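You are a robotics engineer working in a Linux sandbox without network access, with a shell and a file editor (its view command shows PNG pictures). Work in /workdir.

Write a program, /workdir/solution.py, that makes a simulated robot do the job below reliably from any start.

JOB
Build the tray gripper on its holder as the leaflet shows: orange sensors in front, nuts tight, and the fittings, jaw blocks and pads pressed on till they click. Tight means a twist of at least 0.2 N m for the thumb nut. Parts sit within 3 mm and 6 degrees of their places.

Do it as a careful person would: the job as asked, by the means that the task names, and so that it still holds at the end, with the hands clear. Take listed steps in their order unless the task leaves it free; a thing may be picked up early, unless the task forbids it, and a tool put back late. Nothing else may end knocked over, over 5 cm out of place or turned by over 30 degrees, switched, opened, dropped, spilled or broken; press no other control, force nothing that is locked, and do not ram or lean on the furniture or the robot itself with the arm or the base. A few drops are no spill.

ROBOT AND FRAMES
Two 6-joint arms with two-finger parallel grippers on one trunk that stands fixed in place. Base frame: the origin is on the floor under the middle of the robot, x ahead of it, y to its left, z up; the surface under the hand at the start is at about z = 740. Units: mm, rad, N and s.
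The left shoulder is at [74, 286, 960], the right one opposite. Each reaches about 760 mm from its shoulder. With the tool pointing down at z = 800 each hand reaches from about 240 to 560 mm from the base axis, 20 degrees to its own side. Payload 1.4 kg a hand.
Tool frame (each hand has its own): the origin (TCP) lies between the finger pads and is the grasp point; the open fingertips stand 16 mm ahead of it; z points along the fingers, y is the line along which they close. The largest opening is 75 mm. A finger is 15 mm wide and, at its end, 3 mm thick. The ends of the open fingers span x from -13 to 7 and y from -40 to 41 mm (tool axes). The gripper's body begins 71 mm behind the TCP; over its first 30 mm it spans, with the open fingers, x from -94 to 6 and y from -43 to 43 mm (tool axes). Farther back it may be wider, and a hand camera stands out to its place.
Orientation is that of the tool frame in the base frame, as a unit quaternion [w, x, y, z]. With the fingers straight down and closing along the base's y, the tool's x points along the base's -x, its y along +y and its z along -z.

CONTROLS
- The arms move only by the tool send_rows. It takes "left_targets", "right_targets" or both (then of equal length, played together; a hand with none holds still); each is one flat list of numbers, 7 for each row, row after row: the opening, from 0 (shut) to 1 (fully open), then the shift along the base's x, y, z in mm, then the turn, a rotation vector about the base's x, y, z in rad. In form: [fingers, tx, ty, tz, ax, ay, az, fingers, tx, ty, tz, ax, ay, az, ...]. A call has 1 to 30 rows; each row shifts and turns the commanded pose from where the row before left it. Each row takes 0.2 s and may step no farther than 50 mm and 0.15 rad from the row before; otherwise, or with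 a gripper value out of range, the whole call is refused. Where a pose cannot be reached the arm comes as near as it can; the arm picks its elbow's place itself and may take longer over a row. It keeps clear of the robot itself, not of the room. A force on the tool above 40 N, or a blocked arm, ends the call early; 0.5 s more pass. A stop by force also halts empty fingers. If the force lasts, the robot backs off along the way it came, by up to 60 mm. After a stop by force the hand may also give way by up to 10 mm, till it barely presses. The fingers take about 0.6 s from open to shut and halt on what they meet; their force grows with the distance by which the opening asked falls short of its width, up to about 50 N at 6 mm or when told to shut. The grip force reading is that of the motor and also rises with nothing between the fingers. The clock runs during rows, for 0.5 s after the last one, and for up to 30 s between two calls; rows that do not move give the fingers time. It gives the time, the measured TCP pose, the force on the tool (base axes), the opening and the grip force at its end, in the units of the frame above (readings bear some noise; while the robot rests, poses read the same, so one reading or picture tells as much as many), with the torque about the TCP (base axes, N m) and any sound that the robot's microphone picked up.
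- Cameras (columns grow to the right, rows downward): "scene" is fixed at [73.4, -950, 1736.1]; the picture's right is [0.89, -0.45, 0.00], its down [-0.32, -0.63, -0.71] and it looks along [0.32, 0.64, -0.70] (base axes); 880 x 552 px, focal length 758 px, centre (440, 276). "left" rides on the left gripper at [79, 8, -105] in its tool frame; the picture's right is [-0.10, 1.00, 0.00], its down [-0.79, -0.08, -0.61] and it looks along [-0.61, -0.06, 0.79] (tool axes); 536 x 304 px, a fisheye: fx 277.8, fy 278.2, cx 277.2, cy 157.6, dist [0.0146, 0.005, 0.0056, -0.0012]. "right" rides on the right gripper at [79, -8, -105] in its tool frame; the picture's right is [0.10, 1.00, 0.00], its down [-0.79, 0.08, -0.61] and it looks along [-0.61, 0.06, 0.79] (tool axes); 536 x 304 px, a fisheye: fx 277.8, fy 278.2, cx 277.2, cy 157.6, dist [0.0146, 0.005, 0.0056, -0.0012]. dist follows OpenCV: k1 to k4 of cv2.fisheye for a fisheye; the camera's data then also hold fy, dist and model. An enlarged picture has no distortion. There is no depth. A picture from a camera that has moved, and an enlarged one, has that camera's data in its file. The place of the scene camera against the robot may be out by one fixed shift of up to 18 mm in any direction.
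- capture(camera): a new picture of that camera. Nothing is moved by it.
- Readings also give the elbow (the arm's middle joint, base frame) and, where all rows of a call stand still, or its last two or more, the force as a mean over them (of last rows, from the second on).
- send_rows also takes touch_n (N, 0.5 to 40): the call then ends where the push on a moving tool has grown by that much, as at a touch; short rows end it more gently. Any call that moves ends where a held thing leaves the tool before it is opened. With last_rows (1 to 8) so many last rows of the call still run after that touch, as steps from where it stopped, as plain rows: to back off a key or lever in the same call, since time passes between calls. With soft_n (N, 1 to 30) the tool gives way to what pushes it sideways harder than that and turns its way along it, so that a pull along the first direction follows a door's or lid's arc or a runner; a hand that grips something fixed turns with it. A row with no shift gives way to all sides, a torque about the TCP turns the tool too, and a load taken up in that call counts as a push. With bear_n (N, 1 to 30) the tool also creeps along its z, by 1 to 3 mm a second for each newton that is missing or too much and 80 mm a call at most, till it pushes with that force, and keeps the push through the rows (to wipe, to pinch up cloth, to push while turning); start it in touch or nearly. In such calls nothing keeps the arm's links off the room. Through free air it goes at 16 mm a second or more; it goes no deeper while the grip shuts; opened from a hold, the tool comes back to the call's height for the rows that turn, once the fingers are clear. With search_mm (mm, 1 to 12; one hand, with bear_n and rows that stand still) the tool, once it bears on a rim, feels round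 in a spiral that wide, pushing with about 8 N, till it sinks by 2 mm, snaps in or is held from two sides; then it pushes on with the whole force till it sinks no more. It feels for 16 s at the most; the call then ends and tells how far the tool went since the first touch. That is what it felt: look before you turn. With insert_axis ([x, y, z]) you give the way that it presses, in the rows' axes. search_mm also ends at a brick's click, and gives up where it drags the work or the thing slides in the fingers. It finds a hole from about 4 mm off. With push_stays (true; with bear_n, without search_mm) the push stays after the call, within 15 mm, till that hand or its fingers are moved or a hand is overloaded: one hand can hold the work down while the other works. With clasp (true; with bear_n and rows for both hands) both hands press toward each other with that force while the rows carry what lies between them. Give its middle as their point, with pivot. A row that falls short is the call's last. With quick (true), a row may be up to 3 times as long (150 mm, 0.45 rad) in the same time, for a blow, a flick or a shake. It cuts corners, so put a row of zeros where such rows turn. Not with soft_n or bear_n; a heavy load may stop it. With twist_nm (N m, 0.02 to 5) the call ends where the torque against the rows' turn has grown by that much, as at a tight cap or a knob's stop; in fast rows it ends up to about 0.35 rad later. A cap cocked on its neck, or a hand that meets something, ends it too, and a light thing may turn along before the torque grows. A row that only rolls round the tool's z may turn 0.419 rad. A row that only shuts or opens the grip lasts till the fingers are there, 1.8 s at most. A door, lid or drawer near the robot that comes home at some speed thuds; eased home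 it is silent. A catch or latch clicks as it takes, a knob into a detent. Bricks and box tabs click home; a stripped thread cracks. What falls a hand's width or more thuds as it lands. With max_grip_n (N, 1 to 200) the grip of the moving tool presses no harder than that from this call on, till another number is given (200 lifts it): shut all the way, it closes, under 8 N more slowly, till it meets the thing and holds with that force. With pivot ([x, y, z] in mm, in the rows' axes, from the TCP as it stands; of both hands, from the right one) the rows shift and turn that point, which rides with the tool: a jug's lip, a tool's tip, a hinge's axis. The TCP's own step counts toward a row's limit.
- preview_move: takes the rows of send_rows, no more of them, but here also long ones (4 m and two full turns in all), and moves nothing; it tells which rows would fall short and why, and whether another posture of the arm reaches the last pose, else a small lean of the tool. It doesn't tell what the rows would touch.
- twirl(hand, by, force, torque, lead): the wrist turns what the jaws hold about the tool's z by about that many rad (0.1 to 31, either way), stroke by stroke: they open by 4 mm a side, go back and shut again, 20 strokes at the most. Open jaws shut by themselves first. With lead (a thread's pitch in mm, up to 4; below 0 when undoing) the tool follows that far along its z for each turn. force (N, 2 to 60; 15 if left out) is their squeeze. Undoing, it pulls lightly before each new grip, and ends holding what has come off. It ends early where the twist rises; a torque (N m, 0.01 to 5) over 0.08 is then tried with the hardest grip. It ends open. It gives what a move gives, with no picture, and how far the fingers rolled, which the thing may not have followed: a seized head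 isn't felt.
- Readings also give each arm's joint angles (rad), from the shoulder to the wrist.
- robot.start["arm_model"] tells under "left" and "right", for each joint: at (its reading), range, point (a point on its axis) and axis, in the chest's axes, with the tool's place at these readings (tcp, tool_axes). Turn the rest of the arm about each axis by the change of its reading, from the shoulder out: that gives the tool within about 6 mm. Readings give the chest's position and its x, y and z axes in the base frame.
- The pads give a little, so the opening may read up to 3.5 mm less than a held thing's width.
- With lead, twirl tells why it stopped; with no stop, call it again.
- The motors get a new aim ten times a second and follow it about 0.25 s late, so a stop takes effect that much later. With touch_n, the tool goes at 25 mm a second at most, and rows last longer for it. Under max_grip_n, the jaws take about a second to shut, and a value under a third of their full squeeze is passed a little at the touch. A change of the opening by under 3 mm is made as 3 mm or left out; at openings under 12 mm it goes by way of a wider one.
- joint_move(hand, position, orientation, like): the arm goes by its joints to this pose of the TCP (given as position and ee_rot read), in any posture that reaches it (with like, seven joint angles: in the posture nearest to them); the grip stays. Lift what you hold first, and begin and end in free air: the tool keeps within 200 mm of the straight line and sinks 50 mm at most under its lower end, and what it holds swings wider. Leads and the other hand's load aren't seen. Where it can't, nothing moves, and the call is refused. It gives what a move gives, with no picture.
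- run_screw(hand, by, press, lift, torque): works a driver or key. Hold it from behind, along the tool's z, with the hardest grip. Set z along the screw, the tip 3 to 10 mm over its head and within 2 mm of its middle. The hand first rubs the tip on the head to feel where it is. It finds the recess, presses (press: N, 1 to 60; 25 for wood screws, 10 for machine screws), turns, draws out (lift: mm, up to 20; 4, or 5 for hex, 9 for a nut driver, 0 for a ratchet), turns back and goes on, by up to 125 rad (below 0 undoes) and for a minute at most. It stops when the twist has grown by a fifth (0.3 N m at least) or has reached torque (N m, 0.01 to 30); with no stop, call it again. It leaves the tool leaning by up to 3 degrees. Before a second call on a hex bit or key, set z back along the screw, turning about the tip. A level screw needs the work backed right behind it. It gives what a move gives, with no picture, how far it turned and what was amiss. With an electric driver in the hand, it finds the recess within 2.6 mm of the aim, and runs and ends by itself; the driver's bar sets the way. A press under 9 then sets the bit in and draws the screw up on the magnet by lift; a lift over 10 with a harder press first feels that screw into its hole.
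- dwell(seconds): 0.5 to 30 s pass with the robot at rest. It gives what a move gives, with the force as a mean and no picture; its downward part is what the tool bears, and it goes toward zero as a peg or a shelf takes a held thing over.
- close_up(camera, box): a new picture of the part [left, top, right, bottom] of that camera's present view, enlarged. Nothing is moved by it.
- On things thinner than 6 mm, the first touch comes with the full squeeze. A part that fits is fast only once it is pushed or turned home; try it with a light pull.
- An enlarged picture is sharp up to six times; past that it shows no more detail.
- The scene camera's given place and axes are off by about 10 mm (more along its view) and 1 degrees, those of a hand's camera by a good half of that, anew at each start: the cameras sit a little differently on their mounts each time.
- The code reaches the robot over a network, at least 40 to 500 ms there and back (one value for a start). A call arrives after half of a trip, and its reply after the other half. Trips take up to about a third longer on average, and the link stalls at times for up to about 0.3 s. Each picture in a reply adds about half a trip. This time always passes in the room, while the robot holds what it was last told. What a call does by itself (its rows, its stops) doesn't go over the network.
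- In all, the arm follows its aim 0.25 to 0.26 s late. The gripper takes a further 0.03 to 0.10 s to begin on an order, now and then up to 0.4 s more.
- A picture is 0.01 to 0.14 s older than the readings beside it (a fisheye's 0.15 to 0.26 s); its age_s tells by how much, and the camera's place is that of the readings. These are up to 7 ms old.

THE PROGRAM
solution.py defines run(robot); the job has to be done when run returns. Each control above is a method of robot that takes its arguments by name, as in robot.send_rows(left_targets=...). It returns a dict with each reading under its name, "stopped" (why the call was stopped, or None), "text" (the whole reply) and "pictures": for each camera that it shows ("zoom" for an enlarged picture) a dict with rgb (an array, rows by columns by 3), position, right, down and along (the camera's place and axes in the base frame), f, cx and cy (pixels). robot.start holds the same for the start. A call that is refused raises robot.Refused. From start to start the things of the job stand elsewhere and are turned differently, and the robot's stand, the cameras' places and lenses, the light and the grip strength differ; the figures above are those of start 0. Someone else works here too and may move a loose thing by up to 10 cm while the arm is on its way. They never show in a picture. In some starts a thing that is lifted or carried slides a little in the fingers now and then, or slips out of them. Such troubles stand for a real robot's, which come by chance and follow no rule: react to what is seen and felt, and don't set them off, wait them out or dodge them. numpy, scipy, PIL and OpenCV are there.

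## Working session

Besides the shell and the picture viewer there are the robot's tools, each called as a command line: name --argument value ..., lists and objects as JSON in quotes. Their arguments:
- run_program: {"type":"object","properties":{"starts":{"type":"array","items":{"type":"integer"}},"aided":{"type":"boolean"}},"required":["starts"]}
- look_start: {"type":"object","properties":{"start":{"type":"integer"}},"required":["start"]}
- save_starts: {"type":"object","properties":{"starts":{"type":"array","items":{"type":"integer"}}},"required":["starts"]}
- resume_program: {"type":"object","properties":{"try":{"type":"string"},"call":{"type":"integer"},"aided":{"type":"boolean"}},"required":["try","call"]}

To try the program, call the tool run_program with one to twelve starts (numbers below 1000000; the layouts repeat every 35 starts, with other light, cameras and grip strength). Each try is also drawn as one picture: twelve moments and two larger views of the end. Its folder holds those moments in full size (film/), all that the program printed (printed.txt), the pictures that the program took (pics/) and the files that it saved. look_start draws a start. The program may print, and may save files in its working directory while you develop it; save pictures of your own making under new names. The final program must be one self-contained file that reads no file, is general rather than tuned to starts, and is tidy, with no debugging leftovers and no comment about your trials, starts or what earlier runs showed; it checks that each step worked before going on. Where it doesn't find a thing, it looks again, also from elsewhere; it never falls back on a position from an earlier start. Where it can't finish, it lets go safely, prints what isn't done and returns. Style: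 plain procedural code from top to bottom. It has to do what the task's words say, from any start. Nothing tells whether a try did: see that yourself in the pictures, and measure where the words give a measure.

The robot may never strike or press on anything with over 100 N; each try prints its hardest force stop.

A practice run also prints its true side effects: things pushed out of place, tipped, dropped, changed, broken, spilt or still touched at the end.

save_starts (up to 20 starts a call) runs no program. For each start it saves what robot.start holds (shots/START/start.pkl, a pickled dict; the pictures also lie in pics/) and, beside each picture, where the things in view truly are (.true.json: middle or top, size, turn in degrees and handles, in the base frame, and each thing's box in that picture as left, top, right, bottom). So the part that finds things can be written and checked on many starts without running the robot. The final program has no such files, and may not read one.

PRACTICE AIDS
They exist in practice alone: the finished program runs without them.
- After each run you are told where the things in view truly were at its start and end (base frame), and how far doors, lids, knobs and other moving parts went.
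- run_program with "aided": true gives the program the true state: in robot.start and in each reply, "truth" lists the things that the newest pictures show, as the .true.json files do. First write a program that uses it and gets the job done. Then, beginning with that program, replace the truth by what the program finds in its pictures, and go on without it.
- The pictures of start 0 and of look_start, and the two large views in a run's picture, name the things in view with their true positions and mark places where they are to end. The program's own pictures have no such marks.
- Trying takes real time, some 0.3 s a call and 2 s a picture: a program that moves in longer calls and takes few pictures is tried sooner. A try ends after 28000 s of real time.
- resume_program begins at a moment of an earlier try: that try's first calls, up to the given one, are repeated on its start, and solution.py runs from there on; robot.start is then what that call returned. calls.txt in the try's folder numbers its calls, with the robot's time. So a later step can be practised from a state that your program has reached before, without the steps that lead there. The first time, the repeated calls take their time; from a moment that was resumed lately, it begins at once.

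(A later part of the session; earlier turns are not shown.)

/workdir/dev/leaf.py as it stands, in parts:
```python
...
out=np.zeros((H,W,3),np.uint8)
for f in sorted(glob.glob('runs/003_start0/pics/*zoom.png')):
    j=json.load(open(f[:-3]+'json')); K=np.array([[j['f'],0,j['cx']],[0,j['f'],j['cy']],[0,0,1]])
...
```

View /workdir/tmp/a.png

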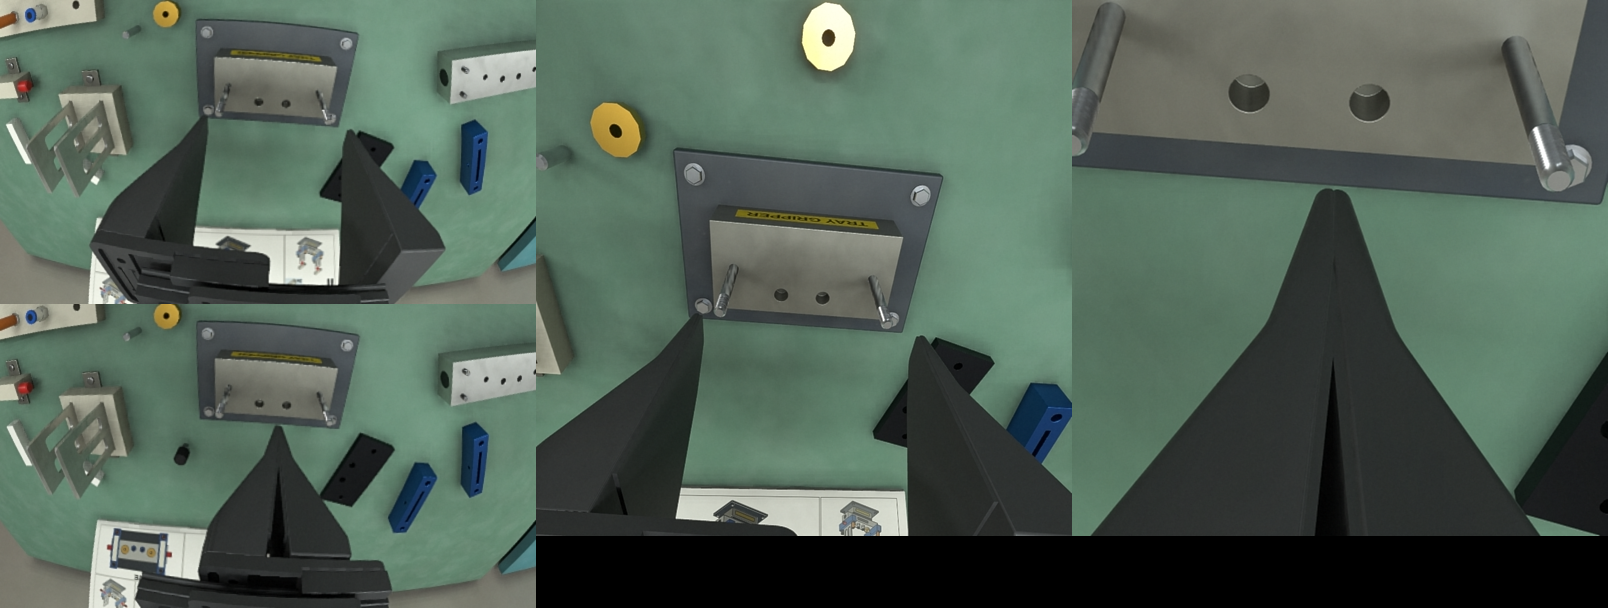

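```bash
cd /workdir
cat > dev/exp_base.py <<'E'
import numpy as np, cv2, time, pickle, os
from scipy.spatial.transform import Rotation as Ro
LOG=[]; S={}
DOWN=np.diag([-1.,1,-1])
def rv(v): return Ro.from_rotvec(v).as_matrix()
def tool(yaw,pitch=0,roll=0): return rv([0,0,np.radians(yaw)])@rv([0,np.radians(pitch),0])@rv([np.radians(roll),0,0])@DOWN
def call(name,**k):
    r=getattr(S['robot'],name)(**k)
    e={a:b for a,b in r.items() if a not in('pictures',)}
    e['pictures']={n:{a:b for a,b in p.items() if a!='rgb'} for n,p in r.get('pictures',{}).items()}
    LOG.append((name,k,e))
    if 'left_position' in r: S['r']=r
    return r
def pose(h):
    r=S['r']; q=r[h+'_ee_rot']
    return np.array(r[h+'_position']),Ro.from_quat([q[1],q[2],q[3],q[0]]).as_matrix()
def move(h,p,R,g=1,step=35,rest=1,**k):
    p0,R0=S[h]; d=np.array(p,float)-p0; w=Ro.from_matrix(R@R0.T).as_rotvec()
    n=int(max(1,np.ceil(np.linalg.norm(d)/step),np.ceil(np.linalg.norm(w)/.14)))
    rows=[[g,*(d/n),*(w/n)]]*n+[[g,0,0,0,0,0,0]]*rest
    r=call('send_rows',**{h+'_targets':[float(x) for a in rows for x in a]},**k)
    S[h]=(np.array(p,float),R)
    if r['stopped'] or np.linalg.norm(pose(h)[0]-p)>5: print('off',h,p,pose(h)[0],r['stopped']); S[h]=pose(h)
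    return r
def cam(h):
    p,R=pose(h); c=S['cam'+h]; return p+R@c[0],R@c[1]
def zoom(h,P,half):
    if h=='scene':
        c=S['robot'].start['pictures']['scene']; v=np.array([c['right'],c['down'],c['along']])@(np.array(P)-c['position'])
        u=np.array([c['cx'],c['cy']])+c['f']*v[:2]/v[2]; s=c['f']*half/v[2]; W,H=880,552
    else:
        p,R=cam(h); v=R.T@(np.array(P)-p); c=S['robot'].start['pictures'][h]
        r=np.hypot(v[0],v[1]); u=np.array([c['cx'],c['cy']])+c['f']*v[:2]/r*np.arctan2(r,v[2]); s=c['f']*np.arctan(half/np.linalg.norm(v)); W,H=536,304
    b=[max(0,u[0]-s),max(0,u[1]-s),min(W,u[0]+s),min(H,u[1]+s)]
    try: return call('close_up',camera=h,box=[int(round(x)) for x in b])
    except S['robot'].Refused as e: print('refused',e); LOG.append(('refused',{},{}))
def init(robot):
    S['robot']=robot; S['r']=robot.start
    e={a:b for a,b in robot.start.items() if a!='pictures'}
    e['pictures']={n:{a:b for a,b in p.items() if a!='rgb'} for n,p in robot.start['pictures'].items()}
    LOG.append(('start',{},e))
    for h in('left','right'):
        S[h]=pose(h); c=robot.start['pictures'][h]; p,R=pose(h)
        S['cam'+h]=(R.T@(c['position']-p),R.T@np.array([c['right'],c['down'],c['along']]).T)
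def run(robot):
    init(robot)
    try: main(robot)
    finally: pickle.dump(LOG,open('log.pkl','wb'))
E
cat > dev/exp1.py <<'E'
def main(robot):
    t0=time.time()
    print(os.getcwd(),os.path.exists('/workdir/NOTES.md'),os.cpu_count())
    s=[t['centre'] for t in robot.start['truth'] if t['name']=='tray sensor']; s=np.min(s,0)
    H=np.array([s[0]+130,s[1]+304,780.])
    for h,o,sg in(('right','left',1),('left','right',-1)):
        move(o,[300,sg*380,1000],tool(0))
        move(h,H+[-20,0,200],tool(0))
        for (d,y,p,r) in [((-20,0,130),0,0,0),((-20,0,100),0,0,0),((20,0,100),0,0,0),((0,0,100),25*sg,0,0),((0,0,100),60*sg,0,0),((0,0,100),90*sg,0,0),((0,0,110),120*sg,0,0),((0,0,100),90*sg,0,0),((0,0,100),60*sg,0,0),((0,0,100),0,0,0),((0,0,100),-45*sg,0,0),
              ((-70,0,110),0,-25,0),((40,0,120),0,20,0),((0,-80*sg,120),0,0,25*sg),((0,60*sg,120),0,0,-20*sg),((-100,0,160),0,0,0),((-40,-150*sg,170),30*sg,0,0),((-20,0,100),0,0,0)]:
            move(h,H+d,tool(y,p,r),rest=2)
            zoom(h,H+[0,0,-10],105)
        move(h,H+[-20,0,200],tool(0))
    print(time.time()-t0)
E
cat dev/exp_base.py dev/exp1.py > solution.py
```

```text
(no output)
```

run_program --starts '[0,5]' --aided true

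```text
start 0: the program ran to its end; ended at 84 s after 78 calls; force stops 0; side effects: none; picture: runs/005_start0/film.png
truly, at the start (base frame, mm): adapter plate middle [550.0, 69.0, 745.0], turned 164.0 degrees; gripper head middle [370.0, 222.0, 760.0], turned 110.0 degrees; dowel pin middle [256.0, -340.0, 755.0], turned 124.0 degrees; finger plate middle [490.0, -243.0, 799.0], turned -90.0 degrees; lock pin middle [435.0, -374.0, 764.0], turned 90.0 degrees; tray sensor middle [301.0, -354.0, 768.0], turned -90.0 degrees; rubber buffer middle [252.0, -224.0, 757.0], turned -43.0 degrees; dowel pin middle [384.0, -195.0, 755.0], turned 56.0 degrees; finger plate middle [490.0, -287.0, 799.0], turned -90.0 degrees; lock pin middle [435.0, -426.0, 764.0], turned 90.0 degrees; tray sensor middle [349.0, -354.0, 768.0], turned -90.0 degrees; rubber buffer middle [527.0, -151.0, 756.0], turned -81.0 degrees; thumb nut middle [318.0, -47.0, 747.0], turned -47.0 degrees; air fitting middle [301.0, -306.0, 763.0], turned -90.0 degrees; jaw block middle [586.0, 166.0, 756.0], turned -90.0 degrees; finger pad middle [567.0, -321.0, 749.0], turned 140.0 degrees
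truly, at the end (base frame, mm): adapter plate middle [550.0, 69.0, 745.0], turned 164.0 degrees; gripper head middle [370.0, 222.0, 760.0], turned 110.0 degrees; dowel pin middle [256.0, -340.0, 755.0], turned 124.0 degrees; finger plate middle [490.0, -243.0, 799.0], turned -90.0 degrees; lock pin middle [435.0, -374.0, 764.0], turned 90.0 degrees; tray sensor middle [301.0, -354.0, 768.0], turned -90.0 degrees; rubber buffer middle [252.0, -224.0, 757.0], turned -43.0 degrees; dowel pin middle [384.0, -195.0, 755.0], turned 56.0 degrees; finger plate middle [490.0, -287.0, 799.0], turned -90.0 degrees; lock pin middle [435.0, -426.0, 764.0], turned 90.0 degrees; tray sensor middle [349.0, -354.0, 768.0], turned -90.0 degrees; rubber buffer middle [527.0, -151.0, 756.0], turned -81.0 degrees; thumb nut middle [318.0, -47.0, 747.0], turned -47.0 degrees; air fitting middle [301.0, -306.0, 763.0], turned -90.0 degrees; jaw block middle [586.0, 166.0, 756.0], turned -90.0 degrees; finger pad middle [567.0, -321.0, 749.0], turned 140.0 degrees
/workdir/runs/005_start0 True 2
off right [411. -50. 980.] [389.5 -90.3 982. ] None
off right [471. -50. 900.] [429.9 -52.1 897. ] None
off right [431.  10. 900.] [430.2 -43.3 899. ] None
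off right [411. -50. 980.] [412.5 -48.8 942.1] None
off left [411. -50. 980.] [375.4  78.1 985.9] None
off left [411. -50. 910.] [388.8  29.4 954.4] None
off left [411. -50. 880.] [396.1  -2.3 923.1] None
off left [451. -50. 880.] [401.7  -7.5 916.5] None
off left [431. -50. 880.] [403.9 -10.6 909.5] None
off left [431. -50. 880.] [404.1 -11.9 906.6] None
off left [431. -50. 880.] [404.5 -12.8 905.9] None
off left [431. -50. 890.] [404.5 -13.9 904.3] None
off left [431. -50. 880.] [405.1 -14.  902.4] None
off left [431. -50. 880.] [405.3 -16.2 899.2] None
off left [431. -50. 880.] [406.  -17.6 898.1] None
off left [431. -50. 880.] [409.8 -23.7 892.4] None
off left [471. -50. 900.] [404.3 -46.4 889.5] None
off left [ 431. -110.  900.] [428.6 -23.  898.8] None
off left [391. 100. 950.] [395.7  97.2 955. ] None
off left [411. -50. 880.] [405.1 -10.5 901.9] None
off left [411. -50. 980.] [403.9 -11.3 900.8] None
145.01602172851562

start 5: the program ran to its end; ended at 62 s after 78 calls; force stops 0; side effects: none; picture: runs/005_start5/film.png
truly, at the start (base frame, mm): adapter plate middle [427.0, 452.0, 745.0], turned 31.0 degrees; gripper head middle [600.0, 238.0, 760.0], turned -173.0 degrees; dowel pin middle [395.0, -42.0, 755.0], turned 171.0 degrees; finger plate middle [590.0, -93.0, 799.0], turned -90.0 degrees; lock pin middle [535.0, -224.0, 764.0], turned 90.0 degrees; tray sensor middle [401.0, -204.0, 768.0], turned -90.0 degrees; rubber buffer middle [611.0, -262.0, 757.0], turned 70.0 degrees; dowel pin middle [503.0, -144.0, 755.0], turned -56.0 degrees; finger plate middle [590.0, -137.0, 799.0], turned -90.0 degrees; lock pin middle [535.0, -276.0, 764.0], turned 90.0 degrees; tray sensor middle [449.0, -204.0, 768.0], turned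 -90.0 degrees; rubber buffer middle [355.0, 103.0, 756.0], turned 32.0 degrees; thumb nut middle [358.0, 183.0, 747.0], turned 127.0 degrees; air fitting middle [401.0, -156.0, 763.0], turned -90.0 degrees; jaw block middle [595.0, 359.0, 756.0], turned -115.0 degrees; finger pad middle [705.0, -231.0, 749.0], turned -93.0 degrees
truly, at the end (base frame, mm): adapter plate middle [427.0, 452.0, 745.0], turned 31.0 degrees; gripper head middle [600.0, 238.0, 760.0], turned -173.0 degrees; dowel pin middle [395.0, -42.0, 755.0], turned 171.0 degrees; finger plate middle [590.0, -93.0, 799.0], turned -90.0 degrees; lock pin middle [535.0, -224.0, 764.0], turned 90.0 degrees; tray sensor middle [401.0, -204.0, 768.0], turned -90.0 degrees; rubber buffer middle [611.0, -262.0, 757.0], turned 70.0 degrees; dowel pin middle [503.0, -144.0, 755.0], turned -56.0 degrees; finger plate middle [590.0, -137.0, 799.0], turned -90.0 degrees; lock pin middle [535.0, -276.0, 764.0], turned 90.0 degrees; tray sensor middle [449.0, -204.0, 768.0], turned -90.0 degrees; rubber buffer middle [355.0, 103.0, 756.0], turned 32.0 degrees; thumb nut middle [358.0, 183.0, 747.0], turned 127.0 degrees; air fitting middle [401.0, -156.0, 763.0], turned -90.0 degrees; jaw block middle [595.0, 359.0, 756.0], turned -115.0 degrees; finger pad middle [705.0, -231.0, 749.0], turned -93.0 degrees
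/workdir/runs/005_start5 True 2
off right [511. 100. 980.] [ 408.5 -134.8  984. ] None
off right [511. 100. 910.] [ 411.5 -126.2  980. ] None
off right [511. 100. 880.] [ 418.  -107.9  969.4] None
off right [551. 100. 880.] [422.7 -99.6 965.4] None
off right [531. 100. 880.] [425.3 -91.2 959.8] None
off right [531. 100. 880.] [429.6 -84.5 955.5] None
off right [531. 100. 880.] [431.6 -76.9 949.5] None
off right [531. 100. 890.] [434.  -72.3 946.3] None
off right [531. 100. 880.] [435.9 -69.7 944.3] None
off right [531. 100. 880.] [436.7 -66.  942.2] None
off right [531. 100. 880.] [437.2 -63.9 939.8] None
off right [531. 100. 880.] [439.  -59.7 938.2] None
off right [461. 100. 890.] [453.   54.9 897.4] None
off right [571. 100. 900.] [453.6  55.7 900.3] None
off right [531.  20. 900.] [457.1  51.7 899.6] None
off right [531. 160. 900.] [456.5  51.1 898.2] None
off right [431. 100. 940.] [456.5  51.1 898.2] None
off right [491. -50. 950.] [458.9  48.3 899.6] None
off right [511. 100. 880.] [458.9  48.3 899.7] None
off right [511. 100. 980.] [459.   48.3 899.7] None
off left [511. 100. 980.] [428.  208.7 986. ] None
off left [511. 100. 910.] [453.1 176.  960.8] None
off left [511. 100. 880.] [470.7 150.6 933.9] None
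off left [551. 100. 880.] [476.  146.7 927.4] None
off left [531. 100. 880.] [481.7 141.7 919.3] None
off left [531. 100. 880.] [483.9 139.3 915.8] None
off left [531. 100. 880.] [485.6 136.3 911.9] None
off left [531. 100. 890.] [487.8 134.6 909.5] None
off left [531. 100. 880.] [490.2 131.5 904.8] None
off left [531. 100. 880.] [491.5 129.7 901.6] None
off left [531. 100. 880.] [492.5 128.6 902. ] None
off left [531. 100. 880.] [493.3 127.  899.1] None
off left [571. 100. 900.] [504.2 103.  891. ] None
off left [531.  40. 900.] [529.4 177.9 897.8] None
off left [491. 250. 950.] [473.7 209.5 949.2] None
off left [511. 100. 880.] [482.5 183.8 930. ] None
off left [511. 100. 980.] [483.4 181.3 932. ] None
123.53871822357178
```

```bash
cd /workdir; ls -d runs/*
```

```text
runs/002_start0
runs/003_start0
runs/004_start0
runs/005_start0
runs/005_start5
```

```bash
cd /workdir
cat > dev/v0.py <<'E'
import numpy as np, cv2, pickle, glob, json
from scipy.spatial.transform import Rotation as Ro
def rv(v): return cv2.Rodrigues(np.asarray(v,float))[0]
def frame(R=None,p=(0,0,0)):
    T=np.eye(4); T[:3,3]=p
    if R is not None: T[:3,:3]=R
    return T
def inv(T): return frame(T[:3,:3].T,-T[:3,:3].T@T[:3,3])
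def ap(T,P): return np.asarray(P,float)@T[:3,:3].T+T[:3,3]
def tw(x): return frame(rv(x[3:]),x[:3])
def lg(T): return np.r_[T[:3,3],Ro.from_matrix(T[:3,:3]).as_rotvec()]
def load(d):
    L=pickle.load(open(d+'/log.pkl','rb')); out=[]; last=L[0][2]
    fs=sorted(glob.glob(d+'/pics/*zoom.png')); k=0
    for n,a,e in L:
        if 'left_position' in e: last=e
        if n=='close_up':
            p=dict(e['pictures']['zoom']); p['img']=cv2.imread(fs[k]); k+=1
            p['T']=frame(np.array([p['right'],p['down'],p['along']]).T,p['position']); 
            u,_,vt=np.linalg.svd(p['T'][:3,:3]); p['T'][:3,:3]=u@vt
            p['cam']=a['camera']; p['r']=last; p['truth']=e.get('truth'); out.append(p)
    return L[0][2],out
def proj(p,X): return X[:,:2]/X[:,2:]*p['f']+[p['cx']-.5,p['cy']-.5]
E3=np.eye(3)
def box(lo,hi,n=10,edges=True): return dict(k='box',lo=np.array(lo,float),hi=np.array(hi,float),n=n if edges else 0)
def cyl(c,r,l,ax=2,n=8,rims=(1,1)): return dict(k='cyl',c=np.array(c,float),r=r,l=l,ax=ax,n=n,rims=rims)
def ring(c,r,ax=2,sg=1,n=12): return dict(k='ring',c=np.array(c,float),r=r,ax=ax,sg=sg,n=n)
def line(a,b,nrm,n=6): return dict(k='line',a=np.array(a,float),b=np.array(b,float),nrm=np.array(nrm,float),n=n)
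def samples(M,eye):
    P=[];T=[];V=[]
    def add(p,t,*ns):
        d=eye-p; d=d/np.linalg.norm(d,axis=1,keepdims=True)
        P.append(p);T.append(np.broadcast_to(t,p.shape));V.append(np.max([(d*n).sum(1) for n in ns],0)>.08 if ns else np.ones(len(p),bool))
    for s in M:
        n=s['n']
        if not n: continue
        u=(np.arange(n)+.5)/n
        if s['k']=='box':
            for a in range(3):
                b,c=(a+1)%3,(a+2)%3
                for i in(0,1):
                    for j in(0,1):
                        p=np.zeros((n,3)); p[:,a]=s['lo'][a]+u*(s['hi'][a]-s['lo'][a]); p[:,b]=(s['lo'],s['hi'])[i][b]; p[:,c]=(s['lo'],s['hi'])[j][c]
                        add(p,E3[a],E3[b]*(2*i-1),E3[c]*(2*j-1))
        elif s['k']=='line': add(s['a']+u[:,None]*(s['b']-s['a']),(s['b']-s['a'])/np.linalg.norm(s['b']-s['a']),s['nrm'])
        else:
            a=s['ax']; e1,e2,e3=E3[(a+1)%3],E3[(a+2)%3],E3[a]
            m=n if s['k']=='ring' else 16
            ph=(np.arange(m)+.5)/m*2*np.pi; rad=np.outer(np.cos(ph),e1)+np.outer(np.sin(ph),e2); tan=np.cross(e3,rad)
            if s['k']=='ring': add(s['c']+s['r']*rad,tan,e3*s['sg']); continue
            if s['rims'][0]: add(s['c']+s['r']*rad,tan,rad,-e3)
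            if s['rims'][1]: add(s['c']+s['r']*rad+e3*s['l'],tan,rad,e3)
            d=eye-s['c']; d=d-e3*(d@e3); D=np.linalg.norm(d); d=d/D; co=min(s['r']/D,1)
            for sg in(-1,1): add(s['c']+s['r']*(co*d+sg*np.sqrt(1-co*co)*np.cross(e3,d))+np.outer(u*s['l'],e3),e3)
    return np.vstack(P),np.vstack(T),np.concatenate(V)
def hidden(M,eye,P,e=.25):
    D=P-eye; h=np.zeros(len(P),bool); D=np.where(np.abs(D)<1e-9,1e-9,D)
    for s in M:
        if s['k']=='box':
            a=(s['lo']+e-eye)/D;b=(s['hi']-e-eye)/D; t0=np.minimum(a,b).max(1);t1=np.maximum(a,b).min(1)
        elif s['k']=='cyl':
            k=s['ax'];o=eye-s['c'];ij=[(k+1)%3,(k+2)%3]
            A=(D[:,ij]**2).sum(1);B=D[:,ij]@o[ij];C=o[ij]@o[ij]-(s['r']-e)**2;q=B*B-A*C;sq=np.sqrt(np.maximum(q,0))
            a=(e-o[k])/D[:,k];b=(s['l']-e-o[k])/D[:,k]
            t0=np.maximum((-B-sq)/A,np.minimum(a,b));t1=np.minimum((-B+sq)/A,np.maximum(a,b))
        else: continue
        h|=(t0<t1)&(t0<1)&(t1>0)
    return h
def view(p,M,C,mask=None):
    eye=inv(C)[:3,3];P,T,V=samples(M,eye);V&=~hidden(M,eye,P)
    X=ap(C,P);u=proj(p,X);t=proj(p,ap(C,P+.1*T))-u;t/=np.linalg.norm(t,axis=1,keepdims=True)+1e-12
    H,W=p['img'].shape[:2];V&=(X[:,2]>5)&(u[:,0]>3)&(u[:,1]>3)&(u[:,0]<W-4)&(u[:,1]<H-4)
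    if mask is not None: V[V]&=~mask[u[V,1].astype(int),u[V,0].astype(int)]
    return P,u,np.c_[-t[:,1],t[:,0]],V
def prep(p):
    if 'g' not in p:
        p['g']=cv2.GaussianBlur(np.sqrt(p['img'].astype(np.float32)+4)*16,(0,0),.8)
        p['gx']=cv2.Sobel(p['g'],cv2.CV_32F,1,0)/8;p['gy']=cv2.Sobel(p['g'],cv2.CV_32F,0,1)/8
def edges(p,u,n,L):
    s=np.arange(-L-1,L+1.01,.5);t=np.c_[n[:,1],-n[:,0]];pr=0
    for k in(-2,0,2):
        q=(u[:,None]+s[None,:,None]*n[:,None]+k*t[:,None]).astype(np.float32)
        pr=pr+cv2.remap(p['g'],q[...,0],q[...,1],cv2.INTER_CUBIC,borderMode=cv2.BORDER_REPLICATE)/3
    g=np.linalg.norm(pr[:,2:]-pr[:,:-2],axis=2);s=s[1:-1]
    a,b,c=g[:,:-2],g[:,1:-1],g[:,2:];pk=(b>=a)&(b>c)&(b>3)
    off=s[1:-1]+.25*(a-c)/np.minimum(a-2*b+c,-1e-6)
    return off,np.where(pk,b,0)
def pick(off,st,r,sig):
    w=np.minimum(st,25)/(1+((off-r[:,None])/sig)**2);i=w.argmax(1);k=np.arange(len(i))
    return off[k,i],st[k,i]>0
def shift(p,u,n,R,st=2):
    g=np.arange(-R,R+1,st);H,W=p['img'].shape[:2];sc=np.zeros((len(g),len(g)))
    gx=cv2.blur(p['gx'],(3,3));gy=cv2.blur(p['gy'],(3,3))
    for (x,y),(a,b) in zip(u.round().astype(int),n):
        ix=np.ix_(np.clip(y+g,0,H-1),np.clip(x+g,0,W-1))
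        al=np.linalg.norm(gx[ix]*a+gy[ix]*b,axis=2);ac=np.linalg.norm(gx[ix]*b-gy[ix]*a,axis=2)
        sc+=np.clip(al-2*ac,0,6)
    sc=cv2.GaussianBlur(sc,(0,0),1.);j,i=np.unravel_index(sc.argmax(),sc.shape);return np.array([g[i],g[j]]),sc.max()/len(u)/6
def jac(p,C,P,n):
    X=ap(C,P);g=np.c_[n/X[:,2:],-(n*X[:,:2]).sum(1)/X[:,2]**2]*p['f']@C[:3,:3]
    return np.c_[g,np.cross(P,g)]
def fit(p,M,C,R=50,sig=(10,10,10,.1,.1,.1),mask=None,Ls=(10,7,5,3,2,2)):
    prep(p)
    if R:
        P,u,n,V=view(p,M,C,mask);d,sc=shift(p,u[V],n[V],R)
        m=u[V].mean(0);a=np.r_[(m-[p['cx'],p['cy']])/p['f'],1];b=a+np.r_[d/p['f'],0]
        C=frame(rv(np.cross(a,b)/np.linalg.norm(a)/np.linalg.norm(b)))@C
    C0=C;W=np.diag(1/np.array(sig)**2)
    for L in Ls:
        P,u,n,V=view(p,M,C,mask);P,u,n=P[V],u[V],n[V];off,st=edges(p,u,n,L);J=jac(p,C,P,n);x=np.zeros(6);x0=lg(inv(C0)@C)
        for s in (L/2,L/3,L/4,L/5):
            s=max(s,.5);o,ok=pick(off,st,J@x,s*1.5);w=ok/(1+((o-J@x)/s)**2)**2/s**2/4
            x=np.linalg.solve(J.T@(J*w[:,None])+W,J.T@(w*o)-W@x0)
        r=o-J@x;C=C@tw(x)
    return C,np.mean(ok&(np.abs(r)<1))
def draw(p,M,C,k=1,im=None,col=(0,0,255)):
    if im is None: im=cv2.resize(p['img'],None,fx=k,fy=k,interpolation=cv2.INTER_CUBIC)
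    P,u,n,V=view(p,M,C)
    for a in u[V]: cv2.circle(im,tuple(int(v) for v in ((a+.5)*k-.5)*16),12,col,-1,cv2.LINE_AA,4)
    return im
def refine(obs,build,par,free,Ls=(5,4,3,2,2,2)):
    """obs: list of [pic,C]; fits shape parameters and all poses"""
    for L in Ls:
        M=build(par);A=np.zeros((len(free),)*2);b=np.zeros(len(free));rs=[]
        for o in obs:
            p=o[0];o[1],q=fit(p,M,o[1],0,Ls=(L,max(2,L-1)),mask=p.get('mask'));C=o[1]
            P,u,n,V=view(p,M,C,p.get('mask'));off,st=edges(p,u[V],n[V],L);r,ok=pick(off,st,np.zeros(V.sum()),L/2);w=ok/(1+(r/(L/3))**2)**2
            J=jac(p,C,P[V],n[V]);eye=inv(C)[:3,3];K=[]
            for f in free:
                q=dict(par);q[f]+=.01;K.append(((proj(p,ap(C,samples(build(q),eye)[0][V]))-u[V])*n[V]).sum(1)/.01)
            K=np.array(K).T;Hh=J.T@(J*w[:,None])+1e-3*np.eye(6);K2=K-J@np.linalg.solve(Hh,J.T@(K*w[:,None]))
            A+=K2.T@(K2*w[:,None]);b+=K2.T@(w*r);rs.append(np.mean(ok&(np.abs(r)<.7)))
        d=np.linalg.solve(A+.5*np.eye(len(free)),b)
        for f,x in zip(free,d): par[f]+=x
    sd=np.sqrt(np.diag(np.linalg.inv(A+1e-3*np.eye(len(free)))))*.5
    print(' '.join(f'{f}={par[f]:.2f}({s:.2f})' for f,s in zip(free,sd)),'| in',np.round(np.mean(rs),2))
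    return par
E
cat > dev/m_holder.py <<'E'
from v0 import *
def holder(q):
    h=q['h'];M=[box((-q['bx'],-q['by'],0),(q['bx'],q['by'],q['bt']),16),box((-q['x'],-q['y'],q['bt']),(q['x'],q['y'],h),14)]
    for s in(-1,1):
        M+=[cyl((0,s*q['sy'],h),q['sr'],q['sl'],rims=(1,0),n=10),ring((0,s*q['sy'],h+q['tl']),q['tr']),ring((q['dx'],s*q['dy'],h),q['dr'])]
    return M
par=dict(bx=55,by=80,bt=8,x=26,y=55,h=40,sy=40,sr=3,sl=58,tl=60,tr=2,dx=12,dy=12,dr=4.2)
if __name__=='__main__':
    st,ps=load('runs/005_start0');obs=[];ims=[]
    for p in ps:
        C,q=fit(p,holder(par),inv(p['T'])@frame(None,(431,-50,740)),60);print(round(q,2),end=' ')
        if q>.35: obs.append([p,C])
    print()
    for i in range(2): refine(obs,holder,par,[k for k in par if k!='by'],Ls=(8,6,5,4,3,2,2) if i==0 else (3,2,2))
    pickle.dump(par,open('tmp/holder.pkl','wb'))
    cv2.imwrite('tmp/a.png',np.hstack([draw(p,holder(par),C) for p,C in (obs[1],obs[5],obs[11])]))
E
python3 dev/m_holder.py
```

```text
0.56 0.5 0.6 0.64 0.5 0.53 0.56 0.54 0.46 0.6 0.56 0.56 0.66 0.59 0.62 0.52 0.51 0.5 0.55 0.47 0.52 0.47 0.52 0.48 0.51 0.44 0.43 0.44 0.46 0.52 0.49 0.5 0.44 0.49 0.48 0.54 
bx=54.77(0.01) bt=8.74(0.05) x=27.12(0.01) y=55.17(0.01) h=40.90(0.06) sy=42.17(0.01) sr=2.78(0.01) sl=58.00(15.81) tl=57.42(15.81) tr=2.05(15.81) dx=14.95(0.01) dy=13.04(0.01) dr=4.22(0.01) | in 0.85
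bx=54.73(0.01) bt=8.83(0.05) x=27.11(0.01) y=55.16(0.01) h=41.06(0.06) sy=42.23(0.01) sr=2.85(0.01) sl=58.00(15.81) tl=57.42(15.81) tr=2.05(15.81) dx=14.94(0.01) dy=13.04(0.01) dr=4.22(0.01) | in 0.88
```

View /workdir/tmp/a.png

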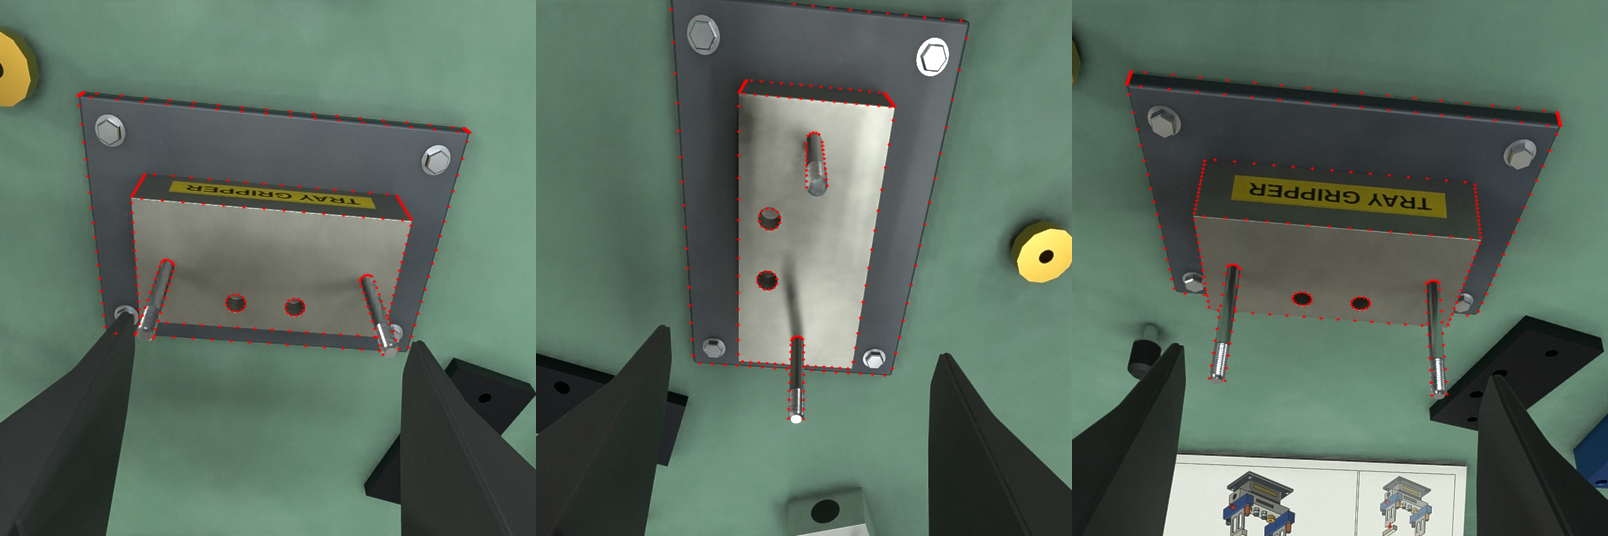

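```bash
cd /workdir; cat > dev/kin0.py <<'E'
from v0 import *
from scipy.optimize import least_squares
IDX=[0,1,3,4,5,6]
def chain(st,h):
    m=st['arm_model'][h];pt=np.array(m['point'])[IDX]+st['chest position'];ax=np.array(m['axis'])[IDX];ax/=np.linalg.norm(ax,axis=1,keepdims=True)
    u,_,vt=np.linalg.svd(np.array(m['tool_axes']).T)
    return dict(pt=pt,ax=ax,at=np.array(m['at'])[IDX],T=frame(u@vt,np.array(m['tcp'])+st['chest position']),rng=np.array(m['range'])[IDX])
def fk(c,q,full=False):
    T=np.eye(4);ps=[];axs=[]
    for p,a,d in zip(c['pt'],c['ax'],q-c['at']):
        ps.append(ap(T,p));axs.append(T[:3,:3]@a);R=rv(a*d);T=T@frame(R,p-R@p)
    T=T@c['T']
    return (T,np.array(ps),np.array(axs)) if full else T
def tcp(r,h):
    q=r[h+'_ee_rot'];return frame(Ro.from_quat([q[1],q[2],q[3],q[0]]).as_matrix(),r[h+'_position'])
def joints(c,q,T):
    q=q.copy()
    for i in range(3):
        F,ps,axs=fk(c,q,True);e=np.r_[T[:3,3]-F[:3,3],Ro.from_matrix(T[:3,:3]@F[:3,:3].T).as_rotvec()*300]
        J=np.vstack([np.cross(axs,F[:3,3]-ps).T,axs.T*300]);q+=np.linalg.solve(J.T@J+100*np.eye(6),J.T@e)
    return q
def camT(p):
    u,_,vt=np.linalg.svd(np.array([p['right'],p['down'],p['along']]).T);return frame(u@vt,p['position'])
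E
cat > dev/m_kin.py <<'E'
from kin0 import *
from m_holder import holder
np.set_printoptions(precision=2,suppress=True,linewidth=200)
par=dict(bx=54.7,by=79.7,bt=8.5,x=27,y=55,h=40.6,sy=42,sr=2.9,sl=56,tl=58,tr=2,dx=15,dy=13,dr=4.2)
out={}
for run,H in(('runs/005_start0',(431,-50,740)),('runs/005_start5',(531,100,740))):
    st,ps=load(run)
    for h in('right','left'):
        c=chain(st,h);X=inv(fk(c,c['at']))@camT(st['pictures'][h]);D=[]
        print(run,h,'mount',X[:3,3])
        for p in ps:
            if p['cam']!=h: continue
            C,ql=fit(p,holder(par),inv(p['T'])@frame(None,H),70)
            C,ql=fit(p,holder(par),C,0)
            if ql<.7: continue
            q0=np.array(p['r'][h+'_joint angles'])[IDX];q=joints(c,q0,p['T']@inv(X))
            Tt=frame(None,H)@inv(C)@inv(X);e=lg(inv(p['T']@inv(X))@Tt)
            print(q,'dq',np.abs(q-q0).max().round(4),'err',e[:3],np.degrees(e[3:]),round(ql,2))
            D.append((q,C))
        out[run,h]=(c,X,H,D)
pickle.dump(out,open('tmp/kin.pkl','wb'))
E
python3 dev/m_kin.py
```

```text
runs/005_start0 right mount [  79.63   -8.18 -105.32]
[0.56 0.83 0.94 1.37 1.57 0.56] dq 0.0023 err [-1.74 -0.74 -5.94] [-0.66  0.3   0.56] 0.91
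[0.56 0.83 1.05 1.26 1.57 0.56] dq 0.0016 err [-1.39 -0.64 -5.88] [-0.65  0.22  0.55] 0.89
[0.52 1.06 0.62 1.45 1.57 0.53] dq 0.001 err [-0.94 -0.22 -5.68] [-0.64  0.09  0.46] 0.85
[0.58 0.98 0.79 1.38 1.57 0.15] dq 0.0062 err [-0.7  -1.64 -4.62] [-0.69 -0.23  0.57] 0.82
[ 0.63  0.95  0.84  1.36  1.57 -0.4 ] dq 0.008 err [ 1.29 -1.32 -3.46] [-0.3  -1.08  0.52] 0.81
[ 0.67  0.86  1.    1.28  1.57 -0.9 ] dq 0.0091 err [ 1.65 -0.57 -4.23] [ 0.05 -0.96  0.61] 0.87
[ 0.69  0.75  1.15  1.24  1.57 -1.4 ] dq 0.0098 err [ 0.82  0.82 -4.95] [ 0.61 -0.44  0.6 ] 0.87
[ 0.67  0.85  1.01  1.27  1.57 -0.9 ] dq 0.0108 err [-0.17  0.43 -4.25] [ 0.07 -1.05  0.3 ] 0.88
[ 0.63  0.95  0.83  1.36  1.57 -0.41] dq 0.0035 err [ 0.32  0.7  -3.85] [-0.27 -1.17  0.23] 0.8
[0.54 0.93 0.88 1.34 1.57 0.54] dq 0.0011 err [-0.47  0.13 -5.11] [-0.58  0.12  0.35] 0.87
[0.49 0.79 1.13 1.23 1.57 1.28] dq 0.0016 err [-0.15  0.9  -5.99] [-0.22  0.46  0.35] 0.85
[0.74 0.33 1.81 0.68 1.86 0.71] dq 0.0018 err [ 0.3  -0.35 -5.61] [-0.42  0.8   0.21] 0.82
[0.53 1.02 0.65 1.52 1.54 0.54] dq 0.0025 err [-2.24 -0.83 -5.78] [-0.7   0.01  0.61] 0.88
[0.24 0.62 1.4  1.01 1.15 0.26] dq 0.0014 err [-1.01 -0.63 -8.29] [-0.65 -0.5   0.21] 0.8
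[0.57 1.02 0.63 1.52 1.61 0.57] dq 0.002 err [-0.87  0.48 -5.57] [-0.65  0.09  0.35] 0.89
[0.67 0.52 1.33 1.29 1.57 0.67] dq 0.0015 err [-0.92  0.3  -6.23] [-0.53  0.44  0.38] 0.8
[ 0.32  0.46  1.38  1.3   1.58 -0.19] dq 0.0024 err [-0.17  0.38 -6.49] [-0.35 -0.87  0.63] 0.77
[0.56 0.85 1.03 1.27 1.57 0.56] dq 0.0012 err [-0.88  0.19 -5.67] [-0.61  0.2   0.37] 0.91
runs/005_start0 left mount [  78.4     7.38 -104.75]
[0.63 0.81 0.79 1.53 1.57 0.63] dq 0.0014 err [ 6.06  0.09 -2.5 ] [-0.17 -2.51 -1.9 ] 0.83
[0.67 0.97 0.63 1.54 1.57 0.67] dq 0.0026 err [ 4.57  0.47 -2.11] [-0.21 -2.2  -1.97] 0.9
[0.67 1.01 0.58 1.54 1.57 0.67] dq 0.0026 err [ 4.97  0.43 -1.89] [-0.27 -2.23 -1.98] 0.9
[0.68 1.03 0.56 1.53 1.57 0.63] dq 0.0029 err [ 4.95  0.81 -1.36] [-0.4  -2.29 -2.04] 0.86
[0.68 1.04 0.55 1.52 1.57 0.58] dq 0.0029 err [ 4.51  0.87 -1.4 ] [-0.53 -2.21 -2.07] 0.89
[0.69 1.06 0.51 1.54 1.57 0.52] dq 0.0029 err [ 4.42  0.81 -1.75] [-0.66 -2.29 -2.06] 0.88
[0.7  1.06 0.51 1.53 1.57 0.45] dq 0.0014 err [ 5.15  1.01 -1.79] [-0.72 -2.51 -2.05] 0.86
[0.7  1.09 0.48 1.54 1.57 0.39] dq 0.0037 err [ 5.13  1.05 -1.62] [-0.88 -2.44 -2.04] 0.86
[0.71 1.09 0.48 1.52 1.57 0.34] dq 0.0015 err [ 4.84  0.77 -1.64] [-0.94 -2.37 -2.01] 0.86
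[0.71 1.1  0.48 1.52 1.57 0.35] dq 0.001 err [ 4.79  0.91 -1.72] [-0.88 -2.36 -1.98] 0.87
[0.69 1.12 0.45 1.53 1.57 0.59] dq 0.0045 err [ 6.2  -0.76 -1.56] [-0.44 -2.18 -1.73] 0.9
[0.91 0.62 1.37 0.86 1.91 0.87] dq 0.0024 err [10.8   2.65 -2.01] [-0.61 -1.1  -1.82] 0.77
[0.75 1.15 0.38 1.54 1.65 0.76] dq 0.0077 err [ -3.3   -7.13 -12.12] [ 1.73 -4.13 -2.31] 0.91
[0.45 0.72 1.23 0.97 1.17 0.5 ] dq 0.0014 err [ 5.47  3.08 -2.16] [-0.67 -2.33 -1.16] 0.78
[0.62 1.16 0.36 1.54 1.45 0.63] dq 0.0097 err [ -2.68  -8.22 -12.55] [ 1.32 -4.62 -1.25] 0.91
[0.84 0.88 0.7  1.54 1.58 0.84] dq 0.0053 err [ 7.64 -0.5   0.44] [-0.26 -2.02 -1.81] 0.76
[0.54 0.65 1.06 1.41 1.56 0.02] dq 0.0025 err [ 4.28  1.16 -3.7 ] [-1.69 -2.13 -2.  ] 0.77
[0.68 1.07 0.53 1.54 1.57 0.54] dq 0.008 err [ 3.63 -1.72 -4.07] [-0.23 -2.74 -1.84] 0.91
runs/005_start5 right mount [  78.37   -7.56 -104.9 ]
[0.41 0.66 0.93 1.53 1.57 0.41] dq 0.0046 err [ 0.08 -4.64 -4.76] [ 2.15 -0.54 -3.37] 0.75
[0.44 0.72 0.88 1.52 1.57 0.44] dq 0.001 err [ 0.8  -4.58 -5.05] [ 2.25 -0.45 -3.45] 0.7
[0.46 0.76 0.82 1.53 1.57 0.46] dq 0.0026 err [ 0.63 -4.9  -5.74] [ 2.3  -0.55 -3.28] 0.77
[0.47 0.78 0.81 1.52 1.57 0.46] dq 0.0009 err [ 0.39 -5.36 -5.46] [ 2.36 -0.51 -3.27] 0.78
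[0.48 0.83 0.75 1.53 1.57 0.43] dq 0.001 err [ 0.07 -5.31 -5.66] [ 2.45 -0.41 -3.28] 0.76
[0.75 1.14 0.38 1.36 1.78 0.66] dq 0.0041 err [ 2.85 -6.3  -0.57] [ 2.13 -0.29 -4.18] 0.71
[0.75 1.17 0.32 1.4  1.78 0.67] dq 0.0077 err [ 3.   -6.82 -1.33] [ 2.06 -0.36 -4.17] 0.74
[0.73 1.2  0.26 1.43 1.75 0.66] dq 0.0055 err [ 1.18 -6.24 -3.46] [ 1.8  -0.9  -3.93] 0.75
[0.73 1.2  0.26 1.43 1.75 0.66] dq 0.0067 err [ 3.33 -7.45 -0.92] [ 2.17 -0.34 -4.07] 0.74
[0.73 1.2  0.26 1.43 1.75 0.66] dq 0.0073 err [ 3.26 -7.53 -0.91] [ 2.15 -0.32 -4.08] 0.74
[0.72 1.19 0.28 1.42 1.73 0.64] dq 0.0041 err [ 3.29 -7.14 -0.86] [ 2.16 -0.28 -4.07] 0.76
[0.72 1.19 0.28 1.42 1.73 0.64] dq 0.0054 err [ 3.28 -7.05 -1.02] [ 2.16 -0.3  -4.07] 0.75
runs/005_start5 left mount [  79.75    8.58 -104.54]
[0.28 0.78 0.82 1.54 1.57 0.27] dq 0.0023 err [ 1.37 -1.79 -7.2 ] [ 1.   -0.7   1.51] 0.71
[0.32 0.92 0.67 1.54 1.57 0.31] dq 0.001 err [ 1.51 -0.54 -5.8 ] [ 1.31 -0.67  1.65] 0.78
[0.32 0.95 0.63 1.54 1.57 0.32] dq 0.0037 err [ 1.52 -0.29 -6.06] [ 1.24 -0.62  1.51] 0.8
[0.33 1.   0.59 1.54 1.57 0.28] dq 0.0059 err [ 1.42 -0.19 -5.99] [ 1.   -0.51  1.42] 0.81
[0.34 1.   0.59 1.52 1.57 0.23] dq 0.0012 err [ 1.13 -0.27 -5.45] [ 1.02 -0.51  1.43] 0.77
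[0.36 1.03 0.54 1.53 1.57 0.11] dq 0.0013 err [ 1.8   0.   -5.75] [ 0.8  -0.85  1.44] 0.76
[ 0.37  1.04  0.53  1.53  1.57 -0.  ] dq 0.0016 err [ 3.29 -0.1  -5.31] [ 0.58 -1.55  1.47] 0.78
[ 0.38  1.08  0.49  1.54  1.57 -0.12] dq 0.0048 err [ 2.93  0.13 -4.81] [ 0.44 -1.45  1.46] 0.81
[ 0.39  1.07  0.52  1.51  1.57 -0.15] dq 0.0084 err [ 2.58  0.29 -4.68] [ 0.42 -1.41  1.45] 0.79
[ 0.39  1.1   0.46  1.54  1.57 -0.13] dq 0.008 err [ 3.21 -0.57 -5.18] [ 0.32 -1.59  1.51] 0.77
[ 0.39  1.1   0.47  1.53  1.57 -0.06] dq 0.0025 err [ 3.51 -2.35 -4.82] [ 0.47 -1.61  1.81] 0.78
[0.49 0.52 1.55 0.69 1.76 0.45] dq 0.0048 err [ 2.34 -1.69 -8.17] [ 1.27 -0.15  1.44] 0.74
[0.4  1.18 0.34 1.54 1.61 0.4 ] dq 0.0046 err [-10.46  -6.67 -21.41] [ 2.48 -3.92  1.4 ] 0.91
[0.1  1.21 0.32 1.55 1.13 0.12] dq 0.0109 err [ -1.25  -1.66 -12.57] [ 0.89 -3.    3.2 ] 0.78
[0.1  1.21 0.32 1.55 1.13 0.12] dq 0.0148 err [ 5.64  2.95 -4.97] [ 0.77 -1.19  2.32] 0.8
[ 0.23  0.84  0.75  1.54  1.57 -0.16] dq 0.0021 err [ 1.95  0.58 -7.28] [ 0.28 -1.32  1.44] 0.71
[ 0.27  0.93  0.67  1.53  1.57 -0.03] dq 0.0027 err [ 3.18 -0.26 -5.72] [ 0.6  -1.58  1.6 ] 0.77
```

```bash
cd /workdir
cat > dev/ik0.py <<'E'
def ik(h,p,R):
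    s=1 if h=='right' else -1
    W=p+R@[-43.7,0,-166.3]-[60,-300*s,960]; a1=np.arctan2(W[1],W[0]); e=np.array([np.cos(a1),np.sin(a1),0]); n=np.array([-e[1],e[0],0]); z=R[:,2]
    a5=np.arcsin(z@n); a4=np.arctan2(z@e,z[2])%(2*np.pi); r=W@e-20-74*np.sin(a4); u=W[2]-74*np.cos(a4)
    c=(r*r+u*u-264**2-252.3**2)/(2*264*252.3)
    if abs(c)>1: return None
    b=np.arccos(c); a2=np.arctan2(r,u)-np.arctan2(252.3*np.sin(b),264+252.3*np.cos(b))
    y0=n-z*(z@n); y0/=np.linalg.norm(y0); a6=np.arctan2(np.cross(y0,R[:,1])@z,y0@R[:,1])
    q=np.array([a1*s,a2,b+.2402,a4-a2-b-.2402,a5,a6])
    return q if .5<q[2]<2.9 and abs(q[3])<1.45 and abs(a5)<1.4 and abs(a6)<1.95 else None
def look(h,P,dist,azs,half,tilts=(0,10,20,30,40,50)):
    P=np.array(P,float)
    for az in azs:
        for t in tilts:
            R=tool(az,-t); p=P+R@(np.array([.61,0,-.79])*dist*.9+[.3*dist,0,0]*np.array(-1.)*0+[0,0,-.25*dist])
            if ik(h,p,R) is not None and p[2]>800:
                go(h,p,R); zoom(h,P,half); break
def go(h,p,R):
    p0,R0=S[h]; top=905
    if np.linalg.norm(p-p0)>90 and min(p[2],p0[2])<top:
        m=(p+p0)/2; m[2]=max(top,m[2]); sh=np.array([60,-300 if h=='right' else 300,0]); d=(m-sh)[:2]; m[:2]=sh[:2]+d*min(1,480/np.linalg.norm(d))
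        a=p0.copy(); a[2]=max(a[2],top-25); move(h,a,R0,rest=0)
        b=p.copy(); b[2]=max(b[2],top-25); move(h,b,R,rest=0)
    move(h,p,R,rest=2)
E
cat > dev/exp2.py <<'E'
def main(robot):
    T=robot.start['truth']
    s=np.min([t['centre'] for t in T if t['name']=='tray sensor'],0); H=np.array([s[0]+130,s[1]+304,770.])
    if robot.start['pictures']['scene']['position'][2]<1200:
        c=robot.start['pictures']['scene']['position']
        for g in(1,0):
            for R in (tool(0),tool(-90),tool(90)):
                p=np.array([c[0],-330,1000.]) if True else 0
                if ik('right',p,R) is None: print('no'); continue
                move('right',p,R,g=g,rest=3); zoom('scene',p+R@[-20,0,-110],150); zoom('scene',p+R@[-20,0,-30],62)
        for g in (1,.6,.3,0):
            move('right',p,tool(0),g=g,rest=3); zoom('right',p,70)
        return
    for h,o,sg in(('right','left',1),('left','right',-1)):
        move(o,[300,sg*380,1000],tool(0))
        look(h,H,130,[0,30*sg,60*sg,90*sg,30*sg,-30*sg],100,(15,25,35))
        look(h,H,110,[90*sg,60*sg,30*sg,0],100,(35,45))
        if h=='right':
            look(h,s+[24,0,-5],130,[0,60,-50],125); look(h,s+[24,24,0],70,[0,-60],48,(25,35))
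            look(h,s+[189,89,25],130,[0,70,-60],75,(20,30,40)); look(h,s+[134,-46,0],80,[0,70,-60],55,(20,30,40))
        done=set()
        for t in T:
            c=np.array(t['centre']); n=t['name']
            if n in done or n in('tray sensor','air fitting','lock pin','finger plate') or (c[1]>H[1])!=(h=='left'): continue
            done.add(n); r=max(t['size'])*.55+6; az=np.degrees(np.arctan2(c[1]+300*sg,c[0]-60))
            look(h,c,max(70,1.1*r),[az,az+55,az-55],r,(10,20,30,40))
        move(h,S[h][0]+[-40,0,90],S[h][1]); move(h,[330,-sg*300,990],tool(0))
E
cat dev/exp_base.py dev/ik0.py dev/exp2.py > solution.py
```

```text
(no output)
```

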